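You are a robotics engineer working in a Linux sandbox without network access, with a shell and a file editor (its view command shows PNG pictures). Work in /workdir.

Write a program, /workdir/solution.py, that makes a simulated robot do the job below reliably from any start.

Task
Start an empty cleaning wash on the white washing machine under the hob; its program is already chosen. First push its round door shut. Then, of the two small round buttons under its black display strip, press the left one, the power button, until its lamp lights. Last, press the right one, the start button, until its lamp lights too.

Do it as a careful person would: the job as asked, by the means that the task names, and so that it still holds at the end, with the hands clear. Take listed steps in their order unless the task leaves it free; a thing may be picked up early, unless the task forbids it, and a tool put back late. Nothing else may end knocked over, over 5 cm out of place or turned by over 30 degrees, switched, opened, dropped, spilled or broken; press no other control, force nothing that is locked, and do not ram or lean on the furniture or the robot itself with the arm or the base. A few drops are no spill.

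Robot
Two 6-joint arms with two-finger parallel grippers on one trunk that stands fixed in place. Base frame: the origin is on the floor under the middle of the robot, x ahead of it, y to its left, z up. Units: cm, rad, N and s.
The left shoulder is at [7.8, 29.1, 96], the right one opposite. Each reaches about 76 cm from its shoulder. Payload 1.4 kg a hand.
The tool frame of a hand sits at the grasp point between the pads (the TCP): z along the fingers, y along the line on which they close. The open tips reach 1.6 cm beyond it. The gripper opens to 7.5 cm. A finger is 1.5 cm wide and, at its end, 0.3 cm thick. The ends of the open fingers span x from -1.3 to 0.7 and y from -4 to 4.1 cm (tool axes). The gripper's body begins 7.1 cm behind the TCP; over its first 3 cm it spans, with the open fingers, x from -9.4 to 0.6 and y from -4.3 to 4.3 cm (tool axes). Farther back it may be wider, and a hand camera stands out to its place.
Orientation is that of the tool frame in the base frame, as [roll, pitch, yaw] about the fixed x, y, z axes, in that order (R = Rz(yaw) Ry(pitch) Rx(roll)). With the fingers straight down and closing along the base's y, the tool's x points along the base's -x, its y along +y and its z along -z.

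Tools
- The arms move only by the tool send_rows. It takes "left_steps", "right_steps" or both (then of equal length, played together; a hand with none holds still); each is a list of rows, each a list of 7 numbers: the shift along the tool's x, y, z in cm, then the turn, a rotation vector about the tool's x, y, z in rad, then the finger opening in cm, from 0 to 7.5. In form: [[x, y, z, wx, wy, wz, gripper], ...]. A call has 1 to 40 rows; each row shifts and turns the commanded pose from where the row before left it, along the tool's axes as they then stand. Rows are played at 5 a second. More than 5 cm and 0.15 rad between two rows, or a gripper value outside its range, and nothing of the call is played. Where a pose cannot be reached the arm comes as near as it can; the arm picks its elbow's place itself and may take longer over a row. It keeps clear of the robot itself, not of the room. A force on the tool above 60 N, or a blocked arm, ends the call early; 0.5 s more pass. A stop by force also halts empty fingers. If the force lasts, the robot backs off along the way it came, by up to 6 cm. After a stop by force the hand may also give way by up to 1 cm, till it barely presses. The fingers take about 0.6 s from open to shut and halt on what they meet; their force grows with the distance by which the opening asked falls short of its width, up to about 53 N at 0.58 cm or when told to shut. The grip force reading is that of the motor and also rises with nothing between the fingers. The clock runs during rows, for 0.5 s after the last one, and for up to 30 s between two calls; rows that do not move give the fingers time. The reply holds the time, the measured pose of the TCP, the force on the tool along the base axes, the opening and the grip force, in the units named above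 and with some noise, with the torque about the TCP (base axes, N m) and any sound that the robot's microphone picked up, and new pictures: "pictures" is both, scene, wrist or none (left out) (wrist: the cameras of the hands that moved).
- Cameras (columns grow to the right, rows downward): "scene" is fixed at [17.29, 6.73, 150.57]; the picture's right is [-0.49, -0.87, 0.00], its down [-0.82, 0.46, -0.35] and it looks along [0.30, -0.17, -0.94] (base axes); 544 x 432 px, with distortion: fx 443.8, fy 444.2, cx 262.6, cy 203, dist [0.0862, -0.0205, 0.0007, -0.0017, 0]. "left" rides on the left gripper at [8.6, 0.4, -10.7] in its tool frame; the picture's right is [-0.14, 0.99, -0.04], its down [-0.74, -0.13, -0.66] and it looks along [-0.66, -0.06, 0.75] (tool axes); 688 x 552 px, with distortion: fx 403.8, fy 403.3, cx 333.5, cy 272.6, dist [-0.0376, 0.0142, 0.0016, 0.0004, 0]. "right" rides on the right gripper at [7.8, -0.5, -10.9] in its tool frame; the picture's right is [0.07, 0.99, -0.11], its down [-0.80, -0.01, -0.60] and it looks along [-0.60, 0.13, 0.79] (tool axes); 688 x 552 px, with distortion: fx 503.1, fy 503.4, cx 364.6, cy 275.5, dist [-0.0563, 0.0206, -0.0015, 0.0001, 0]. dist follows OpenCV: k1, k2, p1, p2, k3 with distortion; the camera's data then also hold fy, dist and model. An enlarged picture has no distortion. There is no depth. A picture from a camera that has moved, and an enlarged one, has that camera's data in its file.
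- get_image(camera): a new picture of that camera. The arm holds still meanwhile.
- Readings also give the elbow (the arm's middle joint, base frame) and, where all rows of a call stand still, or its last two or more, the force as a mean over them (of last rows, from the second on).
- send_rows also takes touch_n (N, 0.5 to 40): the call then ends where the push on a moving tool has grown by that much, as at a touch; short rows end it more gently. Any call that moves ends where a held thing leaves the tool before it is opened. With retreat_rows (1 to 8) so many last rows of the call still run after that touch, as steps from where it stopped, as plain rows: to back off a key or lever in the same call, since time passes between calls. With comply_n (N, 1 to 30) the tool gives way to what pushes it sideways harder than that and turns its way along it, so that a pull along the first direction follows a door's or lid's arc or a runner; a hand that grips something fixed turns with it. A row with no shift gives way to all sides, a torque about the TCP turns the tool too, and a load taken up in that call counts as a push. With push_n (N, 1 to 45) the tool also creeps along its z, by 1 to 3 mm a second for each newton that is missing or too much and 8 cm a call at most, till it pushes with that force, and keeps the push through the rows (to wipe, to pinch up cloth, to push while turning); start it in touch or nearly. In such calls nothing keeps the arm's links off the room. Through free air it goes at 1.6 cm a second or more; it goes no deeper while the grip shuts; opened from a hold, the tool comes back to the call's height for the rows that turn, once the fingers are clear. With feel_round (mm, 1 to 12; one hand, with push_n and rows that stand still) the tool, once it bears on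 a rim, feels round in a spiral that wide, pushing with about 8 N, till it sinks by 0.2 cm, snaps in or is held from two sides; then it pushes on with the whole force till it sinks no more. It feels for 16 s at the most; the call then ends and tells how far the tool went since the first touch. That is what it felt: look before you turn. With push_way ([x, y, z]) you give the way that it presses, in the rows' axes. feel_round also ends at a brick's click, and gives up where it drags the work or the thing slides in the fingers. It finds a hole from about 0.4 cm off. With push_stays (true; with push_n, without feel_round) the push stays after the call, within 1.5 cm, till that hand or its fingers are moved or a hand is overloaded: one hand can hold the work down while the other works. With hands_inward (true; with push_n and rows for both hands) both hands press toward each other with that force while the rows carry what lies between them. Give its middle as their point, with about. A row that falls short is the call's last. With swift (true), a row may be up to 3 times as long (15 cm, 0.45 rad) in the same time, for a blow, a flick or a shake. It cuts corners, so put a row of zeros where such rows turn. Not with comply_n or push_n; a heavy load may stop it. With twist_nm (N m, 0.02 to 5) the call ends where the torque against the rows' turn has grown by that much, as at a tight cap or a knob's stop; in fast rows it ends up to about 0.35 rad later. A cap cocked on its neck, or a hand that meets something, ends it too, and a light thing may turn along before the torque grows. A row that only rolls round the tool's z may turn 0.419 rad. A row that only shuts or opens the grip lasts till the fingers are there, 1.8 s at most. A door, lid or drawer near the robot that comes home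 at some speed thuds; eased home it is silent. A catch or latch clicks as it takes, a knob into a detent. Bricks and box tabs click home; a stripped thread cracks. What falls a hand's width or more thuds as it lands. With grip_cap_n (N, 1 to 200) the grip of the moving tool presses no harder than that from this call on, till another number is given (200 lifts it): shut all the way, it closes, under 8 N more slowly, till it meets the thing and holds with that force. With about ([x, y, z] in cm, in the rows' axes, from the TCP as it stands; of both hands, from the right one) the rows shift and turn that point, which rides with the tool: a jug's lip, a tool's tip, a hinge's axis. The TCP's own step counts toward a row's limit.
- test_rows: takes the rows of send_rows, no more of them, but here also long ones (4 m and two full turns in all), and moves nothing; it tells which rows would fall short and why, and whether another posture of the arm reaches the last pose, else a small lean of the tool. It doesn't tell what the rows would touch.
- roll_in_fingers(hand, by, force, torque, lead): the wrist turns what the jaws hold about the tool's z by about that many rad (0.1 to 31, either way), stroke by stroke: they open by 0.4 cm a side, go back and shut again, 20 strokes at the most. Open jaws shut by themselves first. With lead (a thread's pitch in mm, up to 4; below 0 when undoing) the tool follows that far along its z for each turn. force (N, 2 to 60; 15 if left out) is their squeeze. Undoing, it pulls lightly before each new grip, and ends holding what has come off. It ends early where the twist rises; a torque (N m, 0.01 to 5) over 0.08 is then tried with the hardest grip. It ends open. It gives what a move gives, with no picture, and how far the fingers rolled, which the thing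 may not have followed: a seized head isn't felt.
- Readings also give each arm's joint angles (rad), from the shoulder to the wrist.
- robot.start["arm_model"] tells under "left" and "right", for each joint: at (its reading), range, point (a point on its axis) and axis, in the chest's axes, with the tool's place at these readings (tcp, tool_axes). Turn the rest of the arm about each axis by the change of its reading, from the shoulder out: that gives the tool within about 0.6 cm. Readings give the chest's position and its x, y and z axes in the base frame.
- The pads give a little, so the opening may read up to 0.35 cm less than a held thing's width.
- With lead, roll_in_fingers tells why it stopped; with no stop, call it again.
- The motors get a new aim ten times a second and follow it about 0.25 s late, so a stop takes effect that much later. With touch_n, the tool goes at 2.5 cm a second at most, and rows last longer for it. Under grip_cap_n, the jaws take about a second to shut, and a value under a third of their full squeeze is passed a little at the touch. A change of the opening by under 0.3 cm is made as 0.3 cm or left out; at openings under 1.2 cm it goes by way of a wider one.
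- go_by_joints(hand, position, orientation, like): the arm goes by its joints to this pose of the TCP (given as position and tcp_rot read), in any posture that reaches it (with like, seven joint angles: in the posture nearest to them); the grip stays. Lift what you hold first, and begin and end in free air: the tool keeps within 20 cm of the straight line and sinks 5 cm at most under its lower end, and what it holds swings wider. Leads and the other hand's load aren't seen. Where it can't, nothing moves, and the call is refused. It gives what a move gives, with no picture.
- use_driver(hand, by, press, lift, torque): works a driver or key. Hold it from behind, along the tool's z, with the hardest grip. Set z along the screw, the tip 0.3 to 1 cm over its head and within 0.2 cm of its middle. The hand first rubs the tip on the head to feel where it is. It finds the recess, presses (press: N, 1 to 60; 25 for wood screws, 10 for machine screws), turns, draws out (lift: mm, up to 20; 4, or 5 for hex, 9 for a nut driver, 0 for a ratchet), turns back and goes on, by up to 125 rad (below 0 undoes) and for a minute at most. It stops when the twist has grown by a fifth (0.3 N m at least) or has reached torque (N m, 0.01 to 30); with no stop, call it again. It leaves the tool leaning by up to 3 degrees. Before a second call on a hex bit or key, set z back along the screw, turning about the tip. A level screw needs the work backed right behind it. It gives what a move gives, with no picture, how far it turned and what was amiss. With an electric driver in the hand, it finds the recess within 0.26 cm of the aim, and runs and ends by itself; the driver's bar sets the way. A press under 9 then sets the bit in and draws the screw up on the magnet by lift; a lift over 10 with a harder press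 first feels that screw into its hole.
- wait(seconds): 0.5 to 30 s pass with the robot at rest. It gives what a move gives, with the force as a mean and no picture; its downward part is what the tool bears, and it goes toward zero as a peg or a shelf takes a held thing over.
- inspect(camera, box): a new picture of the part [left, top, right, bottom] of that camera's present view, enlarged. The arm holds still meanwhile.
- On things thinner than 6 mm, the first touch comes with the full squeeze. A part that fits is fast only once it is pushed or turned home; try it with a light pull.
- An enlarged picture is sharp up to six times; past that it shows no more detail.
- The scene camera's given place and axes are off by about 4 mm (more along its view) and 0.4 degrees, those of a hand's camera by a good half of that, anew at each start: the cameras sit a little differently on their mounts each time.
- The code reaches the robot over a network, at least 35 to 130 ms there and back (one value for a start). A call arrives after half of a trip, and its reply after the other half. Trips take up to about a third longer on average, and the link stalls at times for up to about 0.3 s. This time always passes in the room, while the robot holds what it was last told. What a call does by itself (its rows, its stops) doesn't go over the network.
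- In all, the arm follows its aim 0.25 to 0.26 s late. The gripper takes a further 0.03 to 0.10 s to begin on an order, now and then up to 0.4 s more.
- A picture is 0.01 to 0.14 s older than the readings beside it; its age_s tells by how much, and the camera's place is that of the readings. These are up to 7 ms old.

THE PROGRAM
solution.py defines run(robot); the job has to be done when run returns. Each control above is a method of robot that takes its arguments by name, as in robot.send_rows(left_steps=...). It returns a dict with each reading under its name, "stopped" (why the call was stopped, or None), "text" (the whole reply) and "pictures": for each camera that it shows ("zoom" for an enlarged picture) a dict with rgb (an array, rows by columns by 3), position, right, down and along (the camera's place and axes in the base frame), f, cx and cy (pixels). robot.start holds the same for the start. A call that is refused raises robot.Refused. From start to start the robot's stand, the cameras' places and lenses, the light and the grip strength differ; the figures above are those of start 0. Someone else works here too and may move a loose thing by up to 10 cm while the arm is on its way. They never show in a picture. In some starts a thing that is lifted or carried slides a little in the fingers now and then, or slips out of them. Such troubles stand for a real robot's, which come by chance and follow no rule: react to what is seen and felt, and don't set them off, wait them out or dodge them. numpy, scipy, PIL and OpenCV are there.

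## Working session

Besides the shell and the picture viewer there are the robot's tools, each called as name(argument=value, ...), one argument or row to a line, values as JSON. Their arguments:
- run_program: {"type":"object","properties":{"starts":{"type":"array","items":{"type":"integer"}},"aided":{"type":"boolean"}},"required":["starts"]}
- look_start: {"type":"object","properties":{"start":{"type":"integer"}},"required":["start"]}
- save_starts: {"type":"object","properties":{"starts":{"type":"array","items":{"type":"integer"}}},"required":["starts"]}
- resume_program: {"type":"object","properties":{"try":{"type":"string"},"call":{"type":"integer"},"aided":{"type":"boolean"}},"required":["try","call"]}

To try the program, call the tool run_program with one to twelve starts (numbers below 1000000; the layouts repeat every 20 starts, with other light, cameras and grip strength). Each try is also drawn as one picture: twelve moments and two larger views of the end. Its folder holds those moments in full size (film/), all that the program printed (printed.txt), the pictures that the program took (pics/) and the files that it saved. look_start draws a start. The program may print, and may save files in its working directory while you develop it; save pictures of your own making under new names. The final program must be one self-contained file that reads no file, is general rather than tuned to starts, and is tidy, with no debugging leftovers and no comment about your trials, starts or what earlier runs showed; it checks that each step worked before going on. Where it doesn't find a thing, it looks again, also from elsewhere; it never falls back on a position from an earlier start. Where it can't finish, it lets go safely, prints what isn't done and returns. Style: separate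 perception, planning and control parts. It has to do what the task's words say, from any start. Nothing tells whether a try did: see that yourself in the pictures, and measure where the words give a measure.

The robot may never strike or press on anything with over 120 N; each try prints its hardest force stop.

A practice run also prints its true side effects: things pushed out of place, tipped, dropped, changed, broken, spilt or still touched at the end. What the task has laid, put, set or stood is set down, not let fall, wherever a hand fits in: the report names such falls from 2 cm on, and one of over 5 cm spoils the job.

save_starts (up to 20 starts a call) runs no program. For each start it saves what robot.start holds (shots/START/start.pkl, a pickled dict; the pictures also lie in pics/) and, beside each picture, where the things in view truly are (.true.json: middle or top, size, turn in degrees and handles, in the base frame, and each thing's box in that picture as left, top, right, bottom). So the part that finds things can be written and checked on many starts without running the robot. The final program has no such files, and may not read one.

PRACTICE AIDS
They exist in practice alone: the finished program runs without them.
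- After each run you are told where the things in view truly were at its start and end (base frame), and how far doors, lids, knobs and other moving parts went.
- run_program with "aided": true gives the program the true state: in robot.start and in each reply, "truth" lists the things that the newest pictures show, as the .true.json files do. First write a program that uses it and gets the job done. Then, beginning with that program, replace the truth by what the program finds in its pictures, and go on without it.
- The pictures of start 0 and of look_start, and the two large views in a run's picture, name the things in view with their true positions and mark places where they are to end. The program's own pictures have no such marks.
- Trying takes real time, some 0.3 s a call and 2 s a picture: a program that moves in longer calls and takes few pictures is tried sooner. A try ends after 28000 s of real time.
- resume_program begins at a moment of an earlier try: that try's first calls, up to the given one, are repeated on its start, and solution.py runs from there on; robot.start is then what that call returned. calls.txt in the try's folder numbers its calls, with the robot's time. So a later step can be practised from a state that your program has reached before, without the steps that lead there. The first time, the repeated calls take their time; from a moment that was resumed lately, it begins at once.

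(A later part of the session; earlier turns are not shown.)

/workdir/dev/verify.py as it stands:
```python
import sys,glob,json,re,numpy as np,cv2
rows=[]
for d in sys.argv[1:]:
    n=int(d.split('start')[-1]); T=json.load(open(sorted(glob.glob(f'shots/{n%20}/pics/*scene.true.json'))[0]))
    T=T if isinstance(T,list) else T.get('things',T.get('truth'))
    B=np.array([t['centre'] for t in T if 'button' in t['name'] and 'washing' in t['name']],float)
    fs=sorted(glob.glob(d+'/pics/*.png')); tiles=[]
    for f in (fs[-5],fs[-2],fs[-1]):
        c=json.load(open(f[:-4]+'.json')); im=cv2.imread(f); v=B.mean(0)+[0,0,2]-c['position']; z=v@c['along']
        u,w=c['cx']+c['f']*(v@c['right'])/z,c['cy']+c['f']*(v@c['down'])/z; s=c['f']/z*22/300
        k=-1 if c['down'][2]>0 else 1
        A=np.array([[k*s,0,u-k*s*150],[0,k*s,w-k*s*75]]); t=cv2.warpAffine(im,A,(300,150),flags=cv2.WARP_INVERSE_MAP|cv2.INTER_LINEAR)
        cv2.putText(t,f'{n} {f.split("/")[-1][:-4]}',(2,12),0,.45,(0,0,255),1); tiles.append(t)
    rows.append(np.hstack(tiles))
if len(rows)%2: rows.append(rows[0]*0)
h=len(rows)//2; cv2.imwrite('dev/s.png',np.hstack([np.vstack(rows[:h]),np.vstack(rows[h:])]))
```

run_program(
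  starts=[4300,4302,4303,4307,4311,4313,4314,4315,4317,4318],
)

```text
start 4300: the program ran to its end; ended at 168 s after 100 calls; force stops 0; side effects: none; picture: runs/025_start4300/film.png
truly, at the start (base frame, cm): washing machine door middle [65.6, 9.4, 43.9], turned to 30.0 degrees (shut 0.0, open 130.0); washing machine power button middle [63.6, -11.7, 75.7], slid to -0.0 (shut 0.0, open 0.2); washing machine start button middle [56.9, -19.8, 75.7], slid to -0.0 (shut 0.0, open 0.2); quilted pot grip middle [68.7, -28.2, 92.6]; microwave door middle [54.8, -50.1, 105.2], turned to 0.0 degrees (shut 0.0, open 95.0); washing machine program dial middle [73.0, 0.7, 77.3], turned to 90.0 degrees (shut 0.0, open 315.0); seaside fridge magnet middle [49.6, -39.8, 65.6], turned -130.0 degrees
truly, at the end (base frame, cm): washing machine door middle [73.1, -0.4, 43.9], turned to 0.0 degrees (shut 0.0, open 130.0); washing machine power button middle [63.6, -11.7, 75.7], slid to -0.0 (shut 0.0, open 0.2); washing machine start button middle [56.9, -19.8, 75.7], slid to -0.0 (shut 0.0, open 0.2); microwave door middle [54.8, -50.1, 105.2], turned to 0.0 degrees (shut 0.0, open 95.0); microwave power dial middle [39.8, -65.4, 110.3], turned to 180.0 degrees (shut 0.0, open 180.0); microwave timer dial middle [39.8, -65.4, 100.3], turned to 0.0 degrees (shut 0.0, open 240.0); quilted pot grip middle [68.7, -28.2, 92.6]
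truly, parts that move: washing machine door turns from 0 (shut) to 130 (open) degrees: 30 at the start, 0 to 30 on the way, 0 at the end; washing machine power button slides from 0 (shut) to 2 (open) mm: -0 at the start, -0 to 2 on the way, -0 at the end; washing machine start button slides from 0 (shut) to 2 (open) mm: -0 at the start, -0 to 2 on the way, -0 at the end; microwave door turns from 0 (shut) to 95 (open) degrees: 0 at the start, 0 to 0 on the way, 0 at the end; washing machine program dial turns from 0 (shut) to 315 (open) degrees: 90 at the start, 90 to 90 on the way, 90 at the end; microwave power dial turns from 0 (shut) to 180 (open) degrees: 180 at the start, 180 to 180 on the way, 180 at the end; microwave timer dial turns from 0 (shut) to 240 (open) degrees: 0 at the start, 0 to 0 on the way, 0 at the end; washing machine soap drawer slides from 0 (shut) to 200 (open) mm: 0 at the start, 0 to 0 on the way, 0 at the end
The door is shut, the power lamp is lit and the display is counting down.

start 4302: the program ran to its end; ended at 178 s after 107 calls; force stops 0; side effects: none; picture: runs/025_start4302/film.png
truly, at the start (base frame, cm): washing machine door middle [45.6, 20.3, 43.4], turned to 30.0 degrees (shut 0.0, open 130.0); washing machine power button middle [57.8, 2.8, 75.3], slid to -0.0 (shut 0.0, open 0.2); washing machine start button middle [57.8, -7.7, 75.3], slid to -0.0 (shut 0.0, open 0.2); washing machine program dial middle [56.9, 18.3, 76.9], turned to 90.0 degrees (shut 0.0, open 315.0); washing machine soap drawer middle [66.0, 36.4, 76.2], slid to 0.0 (shut 0.0, open 20.0); quilted pot grip middle [72.2, -6.5, 92.1]
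truly, at the end (base frame, cm): washing machine door middle [57.7, 17.6, 43.4], turned to 0.0 degrees (shut 0.0, open 130.0); washing machine power button middle [57.8, 2.8, 75.3], slid to -0.0 (shut 0.0, open 0.2); washing machine start button middle [57.8, -7.7, 75.3], slid to -0.0 (shut 0.0, open 0.2); washing machine program dial middle [56.9, 18.3, 76.9], turned to 90.0 degrees (shut 0.0, open 315.0)
truly, parts that move: washing machine door turns from 0 (shut) to 130 (open) degrees: 30 at the start, -0 to 30 on the way, 0 at the end; washing machine power button slides from 0 (shut) to 2 (open) mm: -0 at the start, -0 to 2 on the way, -0 at the end; washing machine start button slides from 0 (shut) to 2 (open) mm: -0 at the start, -0 to 2 on the way, -0 at the end; washing machine program dial turns from 0 (shut) to 315 (open) degrees: 90 at the start, 90 to 90 on the way, 90 at the end; washing machine soap drawer slides from 0 (shut) to 200 (open) mm: 0 at the start, 0 to 0 on the way, 0 at the end; washing machine drum turns from 0 (shut) to 120 (open) degrees: 0 at the start, 0 to 0 on the way, 0 at the end; microwave door turns from 0 (shut) to 95 (open) degrees: 0 at the start, 0 to 0 on the way, 0 at the end
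The door is shut, the power lamp is lit and the display is counting down.

start 4303: the program ran to its end; ended at 166 s after 101 calls; force stops 0; side effects: none; picture: runs/025_start4303/film.png
truly, at the start (base frame, cm): washing machine door middle [55.1, 7.8, 44.9], turned to 30.0 degrees (shut 0.0, open 130.0); washing machine power button middle [52.5, -13.3, 76.8], slid to -0.0 (shut 0.0, open 0.2); washing machine start button middle [45.6, -21.2, 76.8], slid to -0.0 (shut 0.0, open 0.2); quilted pot grip middle [57.2, -29.8, 93.7]; seaside fridge magnet middle [37.8, -41.0, 66.7], turned -131.0 degrees; washing machine program dial middle [62.2, -1.1, 78.4], turned to 90.0 degrees (shut 0.0, open 315.0)
truly, at the end (base frame, cm): washing machine door middle [62.3, -2.2, 44.9], turned to 0.0 degrees (shut 0.0, open 130.0); washing machine power button middle [52.5, -13.3, 76.8], slid to -0.0 (shut 0.0, open 0.2); washing machine start button middle [45.6, -21.2, 76.8], slid to -0.0 (shut 0.0, open 0.2); microwave door middle [42.8, -51.4, 106.3], turned to 0.0 degrees (shut 0.0, open 95.0); quilted pot grip middle [57.2, -29.8, 93.7]; gas hob front left knob middle [65.8, -24.9, 93.8], turned to 0.0 degrees (shut 0.0, open 160.0); seaside fridge magnet middle [37.8, -41.0, 66.7], turned -131.0 degrees
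truly, parts that move: washing machine door turns from 0 (shut) to 130 (open) degrees: 30 at the start, 0 to 30 on the way, 0 at the end; washing machine power button slides from 0 (shut) to 2 (open) mm: -0 at the start, -0 to 2 on the way, -0 at the end; washing machine start button slides from 0 (shut) to 2 (open) mm: -0 at the start, -0 to 2 on the way, -0 at the end; washing machine program dial turns from 0 (shut) to 315 (open) degrees: 90 at the start, 90 to 90 on the way, 90 at the end; microwave door turns from 0 (shut) to 95 (open) degrees: 0 at the start, 0 to 0 on the way, 0 at the end; gas hob front left knob turns from 0 (shut) to 160 (open) degrees: 0 at the start, 0 to 0 on the way, 0 at the end; microwave timer dial turns from 0 (shut) to 240 (open) degrees: 0 at the start, 0 to 0 on the way, 0 at the end; microwave power dial turns from 0 (shut) to 180 (open) degrees: 180 at the start, 180 to 180 on the way, 180 at the end
The door is shut, the power lamp is lit and the display is counting down.

start 4307: the program ran to its end; ended at 172 s after 104 calls; force stops 0; side effects: none; picture: runs/025_start4307/film.png
truly, at the start (base frame, cm): washing machine door middle [57.0, 5.2, 44.6], turned to 30.0 degrees (shut 0.0, open 130.0); washing machine power button middle [52.8, -15.6, 76.5], slid to -0.0 (shut 0.0, open 0.2); washing machine start button middle [45.2, -22.9, 76.5], slid to -0.0 (shut 0.0, open 0.2); seaside fridge magnet middle [35.9, -42.1, 66.4], turned -136.0 degrees; washing machine program dial middle [63.4, -4.3, 78.1], turned to 90.0 degrees (shut 0.0, open 315.0)
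truly, at the end (base frame, cm): washing machine door middle [63.4, -5.4, 44.6], turned to 0.0 degrees (shut 0.0, open 130.0); washing machine power button middle [52.8, -15.6, 76.5], slid to -0.0 (shut 0.0, open 0.2); washing machine start button middle [45.2, -22.9, 76.5], slid to -0.0 (shut 0.0, open 0.2); microwave door middle [40.0, -52.8, 105.9], turned to 0.0 degrees (shut 0.0, open 95.0); quilted pot grip middle [56.1, -32.5, 93.3]; gas hob front left knob middle [65.0, -28.3, 93.4], turned to 0.0 degrees (shut 0.0, open 160.0); seaside fridge magnet middle [35.9, -42.1, 66.4], turned -136.0 degrees
truly, parts that move: washing machine door turns from 0 (shut) to 130 (open) degrees: 30 at the start, -0 to 30 on the way, 0 at the end; washing machine power button slides from 0 (shut) to 2 (open) mm: -0 at the start, -0 to 2 on the way, -0 at the end; washing machine start button slides from 0 (shut) to 2 (open) mm: -0 at the start, -0 to 2 on the way, -0 at the end; washing machine program dial turns from 0 (shut) to 315 (open) degrees: 90 at the start, 90 to 90 on the way, 90 at the end; microwave door turns from 0 (shut) to 95 (open) degrees: 0 at the start, 0 to 0 on the way, 0 at the end; gas hob front left knob turns from 0 (shut) to 160 (open) degrees: 0 at the start, 0 to 0 on the way, 0 at the end; microwave timer dial turns from 0 (shut) to 240 (open) degrees: 0 at the start, 0 to 0 on the way, 0 at the end; microwave power dial turns from 0 (shut) to 180 (open) degrees: 180 at the start, 180 to 180 on the way, 180 at the end
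The door is shut, the power lamp is lit and the display is counting down.

start 4311: the program ran to its end; ended at 166 s after 99 calls; force stops 0; side effects: none; picture: runs/025_start4311/film.png
truly, at the start (base frame, cm): washing machine door middle [59.5, -1.9, 44.4], turned to 30.0 degrees (shut 0.0, open 130.0); washing machine power button middle [53.6, -22.3, 76.2], slid to -0.0 (shut 0.0, open 0.2); washing machine start button middle [45.5, -29.0, 76.2], slid to -0.0 (shut 0.0, open 0.2); quilted pot grip middle [55.5, -39.4, 93.1]; seaside fridge magnet middle [34.6, -47.3, 66.2], turned -141.0 degrees
truly, at the end (base frame, cm): washing machine door middle [65.0, -13.0, 44.4], turned to 0.0 degrees (shut 0.0, open 130.0); washing machine power button middle [53.6, -22.3, 76.2], slid to -0.0 (shut 0.0, open 0.2); washing machine start button middle [45.5, -29.0, 76.2], slid to -0.0 (shut 0.0, open 0.2); quilted pot grip middle [55.5, -39.4, 93.1]; microwave door middle [37.8, -58.3, 105.7], turned to 0.0 degrees (shut 0.0, open 95.0); gas hob front left knob middle [64.7, -36.0, 93.2], turned to 0.0 degrees (shut 0.0, open 160.0)
truly, parts that move: washing machine door turns from 0 (shut) to 130 (open) degrees: 30 at the start, -0 to 30 on the way, 0 at the end; washing machine power button slides from 0 (shut) to 2 (open) mm: -0 at the start, -0 to 2 on the way, -0 at the end; washing machine start button slides from 0 (shut) to 2 (open) mm: -0 at the start, -0 to 2 on the way, -0 at the end; microwave door turns from 0 (shut) to 95 (open) degrees: 0 at the start, 0 to 0 on the way, 0 at the end; gas hob front left knob turns from 0 (shut) to 160 (open) degrees: 0 at the start, 0 to 0 on the way, 0 at the end; washing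 machine program dial turns from 0 (shut) to 315 (open) degrees: 90 at the start, 90 to 90 on the way, 90 at the end; washing machine soap drawer slides from 0 (shut) to 200 (open) mm: 0 at the start, 0 to 0 on the way, 0 at the end; washing machine drum turns from 0 (shut) to 120 (open) degrees: 0 at the start, 0 to 0 on the way, 0 at the end
The door is shut, the power lamp is lit and the display is counting down.

start 4313: the program ran to its end; ended at 171 s after 100 calls; force stops 0; side effects: none; picture: runs/025_start4313/film.png
truly, at the start (base frame, cm): washing machine door middle [56.2, 10.6, 43.7], turned to 30.0 degrees (shut 0.0, open 130.0); washing machine power button middle [53.4, -10.5, 75.6], slid to -0.0 (shut 0.0, open 0.2); washing machine start button middle [46.3, -18.3, 75.6], slid to -0.0 (shut 0.0, open 0.2); quilted pot grip middle [57.8, -27.1, 92.4]; washing machine program dial middle [63.2, 1.5, 77.2], turned to 90.0 degrees (shut 0.0, open 315.0); gas hob front left knob middle [66.5, -22.3, 92.5], turned to 0.0 degrees (shut 0.0, open 160.0); seaside fridge magnet middle [38.3, -38.0, 65.5], turned -132.0 degrees; microwave door middle [43.1, -48.5, 105.0], turned to 0.0 degrees (shut 0.0, open 95.0); gas hob back left knob middle [75.4, -30.4, 92.5], turned to 0.0 degrees (shut 0.0, open 160.0)
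truly, at the end (base frame, cm): washing machine door middle [63.3, 0.5, 43.7], turned to 0.0 degrees (shut 0.0, open 130.0); washing machine power button middle [53.4, -10.5, 75.6], slid to -0.0 (shut 0.0, open 0.2); washing machine start button middle [46.3, -18.3, 75.6], slid to -0.0 (shut 0.0, open 0.2); microwave door middle [43.1, -48.5, 105.0], turned to 0.0 degrees (shut 0.0, open 95.0); quilted pot grip middle [57.8, -27.1, 92.4]; microwave power dial middle [27.6, -63.3, 110.2], turned to 180.0 degrees (shut 0.0, open 180.0); microwave timer dial middle [27.6, -63.3, 100.2], turned to 0.0 degrees (shut 0.0, open 240.0); gas hob front left knob middle [66.5, -22.3, 92.5], turned to 0.0 degrees (shut 0.0, open 160.0); seaside fridge magnet middle [38.3, -38.0, 65.5], turned -132.0 degrees
truly, parts that move: washing machine door turns from 0 (shut) to 130 (open) degrees: 30 at the start, 0 to 30 on the way, 0 at the end; washing machine power button slides from 0 (shut) to 2 (open) mm: -0 at the start, -0 to 2 on the way, -0 at the end; washing machine start button slides from 0 (shut) to 2 (open) mm: -0 at the start, -0 to 2 on the way, -0 at the end; washing machine program dial turns from 0 (shut) to 315 (open) degrees: 90 at the start, 90 to 90 on the way, 90 at the end; gas hob front left knob turns from 0 (shut) to 160 (open) degrees: 0 at the start, 0 to 0 on the way, 0 at the end; microwave door turns from 0 (shut) to 95 (open) degrees: 0 at the start, 0 to 0 on the way, 0 at the end; gas hob back left knob turns from 0 (shut) to 160 (open) degrees: 0 at the start, 0 to 0 on the way, 0 at the end; microwave power dial turns from 0 (shut) to 180 (open) degrees: 180 at the start, 180 to 180 on the way, 180 at the end
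The door is shut, the power lamp is lit and the display is counting down.

start 4314: the program ran to its end; ended at 173 s after 106 calls; force stops 0; side effects: none; picture: runs/025_start4314/film.png
truly, at the start (base frame, cm): washing machine door middle [54.4, 0.2, 44.7], turned to 30.0 degrees (shut 0.0, open 130.0); washing machine power button middle [48.4, -20.2, 76.6], slid to -0.0 (shut 0.0, open 0.2); washing machine start button middle [40.2, -26.8, 76.6], slid to -0.0 (shut 0.0, open 0.2); quilted pot grip middle [50.2, -37.3, 93.4]; gas hob front left knob middle [59.5, -33.9, 93.5], turned to 0.0 degrees (shut 0.0, open 160.0); microwave door middle [32.4, -56.2, 106.0], turned to 0.0 degrees (shut 0.0, open 95.0); seaside fridge magnet middle [29.3, -45.1, 66.5], turned -141.0 degrees; washing machine program dial middle [59.9, -9.8, 78.2], turned to 90.0 degrees (shut 0.0, open 315.0); small saucepan middle [71.0, -23.1, 101.9], turned 149.0 degrees
truly, at the end (base frame, cm): washing machine door middle [59.8, -10.9, 44.7], turned to 0.0 degrees (shut 0.0, open 130.0); washing machine power button middle [48.4, -20.2, 76.6], slid to -0.0 (shut 0.0, open 0.2); washing machine start button middle [40.2, -26.8, 76.6], slid to -0.0 (shut 0.0, open 0.2); quilted pot grip middle [50.2, -37.3, 93.4]; microwave door middle [32.4, -56.2, 106.0], turned to 0.0 degrees (shut 0.0, open 95.0); gas hob front left knob middle [59.5, -33.9, 93.5], turned to 0.0 degrees (shut 0.0, open 160.0); gas hob back left knob middle [67.0, -43.2, 93.5], turned to 0.0 degrees (shut 0.0, open 160.0); washing machine program dial middle [59.9, -9.8, 78.2], turned to 90.0 degrees (shut 0.0, open 315.0)
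truly, parts that move: washing machine door turns from 0 (shut) to 130 (open) degrees: 30 at the start, 0 to 30 on the way, 0 at the end; washing machine power button slides from 0 (shut) to 2 (open) mm: -0 at the start, -0 to 2 on the way, -0 at the end; washing machine start button slides from 0 (shut) to 2 (open) mm: -0 at the start, -0 to 2 on the way, -0 at the end; gas hob front left knob turns from 0 (shut) to 160 (open) degrees: 0 at the start, 0 to 0 on the way, 0 at the end; microwave door turns from 0 (shut) to 95 (open) degrees: 0 at the start, 0 to 0 on the way, 0 at the end; washing machine program dial turns from 0 (shut) to 315 (open) degrees: 90 at the start, 90 to 90 on the way, 90 at the end; gas hob back left knob turns from 0 (shut) to 160 (open) degrees: 0 at the start, 0 to 0 on the way, 0 at the end; washing machine soap drawer slides from 0 (shut) to 200 (open) mm: 0 at the start, 0 to 0 on the way, 0 at the end
The door is shut, the power lamp is lit and the display is counting down.

start 4315: the program ran to its end; ended at 165 s after 98 calls; force stops 0; side effects: none; picture: runs/025_start4315/film.png
truly, at the start (base frame, cm): washing machine door middle [54.0, 1.0, 43.6], turned to 30.0 degrees (shut 0.0, open 130.0); washing machine power button middle [48.9, -19.7, 75.4], slid to -0.0 (shut 0.0, open 0.2); washing machine start button middle [41.0, -26.6, 75.4], slid to -0.0 (shut 0.0, open 0.2); quilted pot grip middle [51.4, -36.7, 92.3]; gas hob front left knob middle [60.5, -32.9, 92.4], turned to 0.0 degrees (shut 0.0, open 160.0); seaside fridge magnet middle [30.9, -45.3, 65.4], turned -138.0 degrees; washing machine program dial middle [59.9, -8.8, 77.0], turned to 90.0 degrees (shut 0.0, open 315.0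)
truly, at the end (base frame, cm): washing machine door middle [59.9, -9.8, 43.6], turned to 0.0 degrees (shut 0.0, open 130.0); washing machine power button middle [48.9, -19.7, 75.4], slid to -0.0 (shut 0.0, open 0.2); washing machine start button middle [41.0, -26.6, 75.4], slid to -0.0 (shut 0.0, open 0.2); quilted pot grip middle [51.4, -36.7, 92.3]; microwave door middle [34.5, -56.3, 104.9], turned to 0.0 degrees (shut 0.0, open 95.0); gas hob front left knob middle [60.5, -32.9, 92.4], turned to 0.0 degrees (shut 0.0, open 160.0); gas hob back left knob middle [68.5, -41.8, 92.4], turned to 0.0 degrees (shut 0.0, open 160.0); seaside fridge magnet middle [30.9, -45.3, 65.4], turned -138.0 degrees
truly, parts that move: washing machine door turns from 0 (shut) to 130 (open) degrees: 30 at the start, -0 to 30 on the way, 0 at the end; washing machine power button slides from 0 (shut) to 2 (open) mm: -0 at the start, -0 to 2 on the way, -0 at the end; washing machine start button slides from 0 (shut) to 2 (open) mm: -0 at the start, -0 to 2 on the way, -0 at the end; gas hob front left knob turns from 0 (shut) to 160 (open) degrees: 0 at the start, 0 to 0 on the way, 0 at the end; washing machine program dial turns from 0 (shut) to 315 (open) degrees: 90 at the start, 90 to 90 on the way, 90 at the end; microwave door turns from 0 (shut) to 95 (open) degrees: 0 at the start, 0 to 0 on the way, 0 at the end; gas hob back left knob turns from 0 (shut) to 160 (open) degrees: 0 at the start, 0 to 0 on the way, 0 at the end; washing machine soap drawer slides from 0 (shut) to 200 (open) mm: 0 at the start, 0 to 0 on the way, 0 at the end
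The door is shut, the power lamp is lit and the display is counting down.

start 4317: the program ran to its end; ended at 165 s after 102 calls; force stops 0; side effects: none; picture: runs/025_start4317/film.png
truly, at the start (base frame, cm): washing machine door middle [58.5, 10.0, 43.4], turned to 30.0 degrees (shut 0.0, open 130.0); washing machine power button middle [55.5, -11.0, 75.3], slid to -0.0 (shut 0.0, open 0.2); washing machine start button middle [48.3, -18.8, 75.3], slid to -0.0 (shut 0.0, open 0.2); washing machine program dial middle [65.4, 0.9, 76.9], turned to 90.0 degrees (shut 0.0, open 315.0); seaside fridge magnet middle [40.1, -38.4, 65.2], turned -133.0 degrees
truly, at the end (base frame, cm): washing machine door middle [65.5, -0.2, 43.4], turned to 0.0 degrees (shut 0.0, open 130.0); washing machine power button middle [55.5, -11.0, 75.3], slid to -0.0 (shut 0.0, open 0.2); washing machine start button middle [48.3, -18.8, 75.3], slid to -0.0 (shut 0.0, open 0.2); microwave door middle [44.8, -48.9, 104.8], turned to 0.0 degrees (shut 0.0, open 95.0); quilted pot grip middle [59.7, -27.7, 92.2]; gas hob front left knob middle [68.4, -23.0, 92.3], turned to 0.0 degrees (shut 0.0, open 160.0); seaside fridge magnet middle [40.1, -38.4, 65.2], turned -133.0 degrees
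truly, parts that move: washing machine door turns from 0 (shut) to 130 (open) degrees: 30 at the start, -0 to 30 on the way, 0 at the end; washing machine power button slides from 0 (shut) to 2 (open) mm: -0 at the start, -0 to 2 on the way, -0 at the end; washing machine start button slides from 0 (shut) to 2 (open) mm: -0 at the start, -0 to 2 on the way, -0 at the end; washing machine program dial turns from 0 (shut) to 315 (open) degrees: 90 at the start, 90 to 90 on the way, 90 at the end; microwave door turns from 0 (shut) to 95 (open) degrees: 0 at the start, 0 to 0 on the way, 0 at the end; microwave power dial turns from 0 (shut) to 180 (open) degrees: 180 at the start, 180 to 180 on the way, 180 at the end; microwave timer dial turns from 0 (shut) to 240 (open) degrees: 0 at the start, 0 to 0 on the way, 0 at the end; gas hob front left knob turns from 0 (shut) to 160 (open) degrees: 0 at the start, 0 to 0 on the way, 0 at the end
The door is shut, the power lamp is lit and the display is counting down.

start 4318: the program ran to its end; ended at 172 s after 104 calls; force stops 0; side effects: none; picture: runs/025_start4318/film.png
truly, at the start (base frame, cm): washing machine door middle [52.5, -2.0, 44.1], turned to 30.0 degrees (shut 0.0, open 130.0); washing machine power button middle [46.2, -22.3, 75.9], slid to -0.0 (shut 0.0, open 0.2); washing machine start button middle [37.9, -28.8, 75.9], slid to -0.0 (shut 0.0, open 0.2); quilted pot grip middle [47.8, -39.4, 92.8]; microwave door middle [29.7, -58.0, 105.4], turned to 0.0 degrees (shut 0.0, open 95.0); seaside fridge magnet middle [26.7, -46.9, 65.9], turned -142.0 degrees; washing machine program dial middle [57.8, -12.1, 77.5], turned to 90.0 degrees (shut 0.0, open 315.0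); grey worktop board middle [32.5, -77.7, 91.5], turned -52.0 degrees; small saucepan middle [68.7, -25.5, 101.3], turned 148.0 degrees
truly, at the end (base frame, cm): washing machine door middle [57.8, -13.1, 44.1], turned to 0.0 degrees (shut 0.0, open 130.0); washing machine power button middle [46.2, -22.3, 75.9], slid to -0.0 (shut 0.0, open 0.2); washing machine start button middle [37.9, -28.8, 75.9], slid to -0.0 (shut 0.0, open 0.2); quilted pot grip middle [47.8, -39.4, 92.8]; microwave door middle [29.7, -58.0, 105.4], turned to 0.0 degrees (shut 0.0, open 95.0); gas hob front left knob middle [57.1, -36.1, 92.9], turned to 0.0 degrees (shut 0.0, open 160.0); gas hob back left knob middle [64.5, -45.6, 92.9], turned to 0.0 degrees (shut 0.0, open 160.0); washing machine program dial middle [57.8, -12.1, 77.5], turned to 90.0 degrees (shut 0.0, open 315.0); small saucepan middle [68.7, -25.5, 101.3], turned 148.0 degrees
truly, parts that move: washing machine door turns from 0 (shut) to 130 (open) degrees: 30 at the start, -0 to 30 on the way, 0 at the end; washing machine power button slides from 0 (shut) to 2 (open) mm: -0 at the start, -0 to 2 on the way, -0 at the end; washing machine start button slides from 0 (shut) to 2 (open) mm: -0 at the start, -0 to 2 on the way, -0 at the end; microwave door turns from 0 (shut) to 95 (open) degrees: 0 at the start, 0 to 0 on the way, 0 at the end; washing machine program dial turns from 0 (shut) to 315 (open) degrees: 90 at the start, 90 to 90 on the way, 90 at the end; gas hob front left knob turns from 0 (shut) to 160 (open) degrees: 0 at the start, 0 to 0 on the way, 0 at the end; gas hob back left knob turns from 0 (shut) to 160 (open) degrees: 0 at the start, 0 to 0 on the way, 0 at the end; washing machine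 soap drawer slides from 0 (shut) to 200 (open) mm: 0 at the start, 0 to 0 on the way, 0 at the end
The door is shut, the power lamp is lit and the display is counting down.
```

```bash
cd /workdir && sed -i 's/z\*22\/300/z*30\/300/' dev/verify.py && python3 dev/verify.py runs/025_* && cp dev/s.png dev/v025.png; cmp solution.py dev/v3.py && echo same
```

```text
same
```

View /workdir/dev/v025.png

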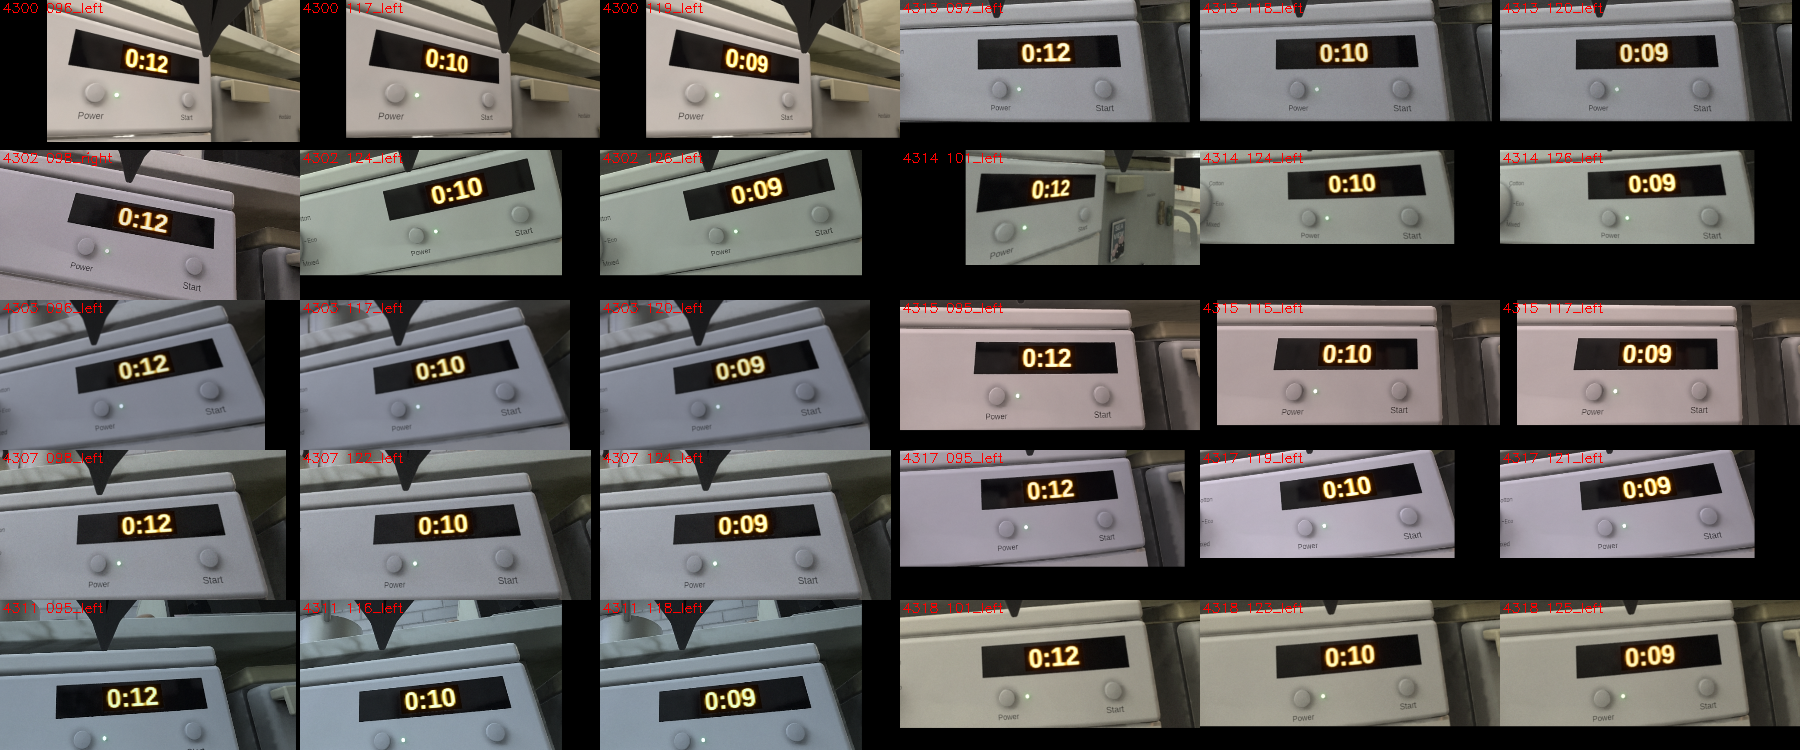

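```bash
cd /workdir && grep -nE "open\(|truth|pickle|Spy|MODE|TODO" solution.py; cmp solution.py runs/025_start4318/solution.py && echo "identical to the validated file"; grep -n "print(" solution.py
```

```text
identical to the validated file
956:            print(f"Look broken off: {trouble}.")
1070:                print(f"Attempt broken off: {trouble}.")
1086:        print("The door is shut, the power lamp is lit and the display is counting down.")
1088:        print(f"Not done: {', '.join(to_do)} ({trouble}).")
1092:        print(f"The hands are not fully drawn back ({trouble}).")
```

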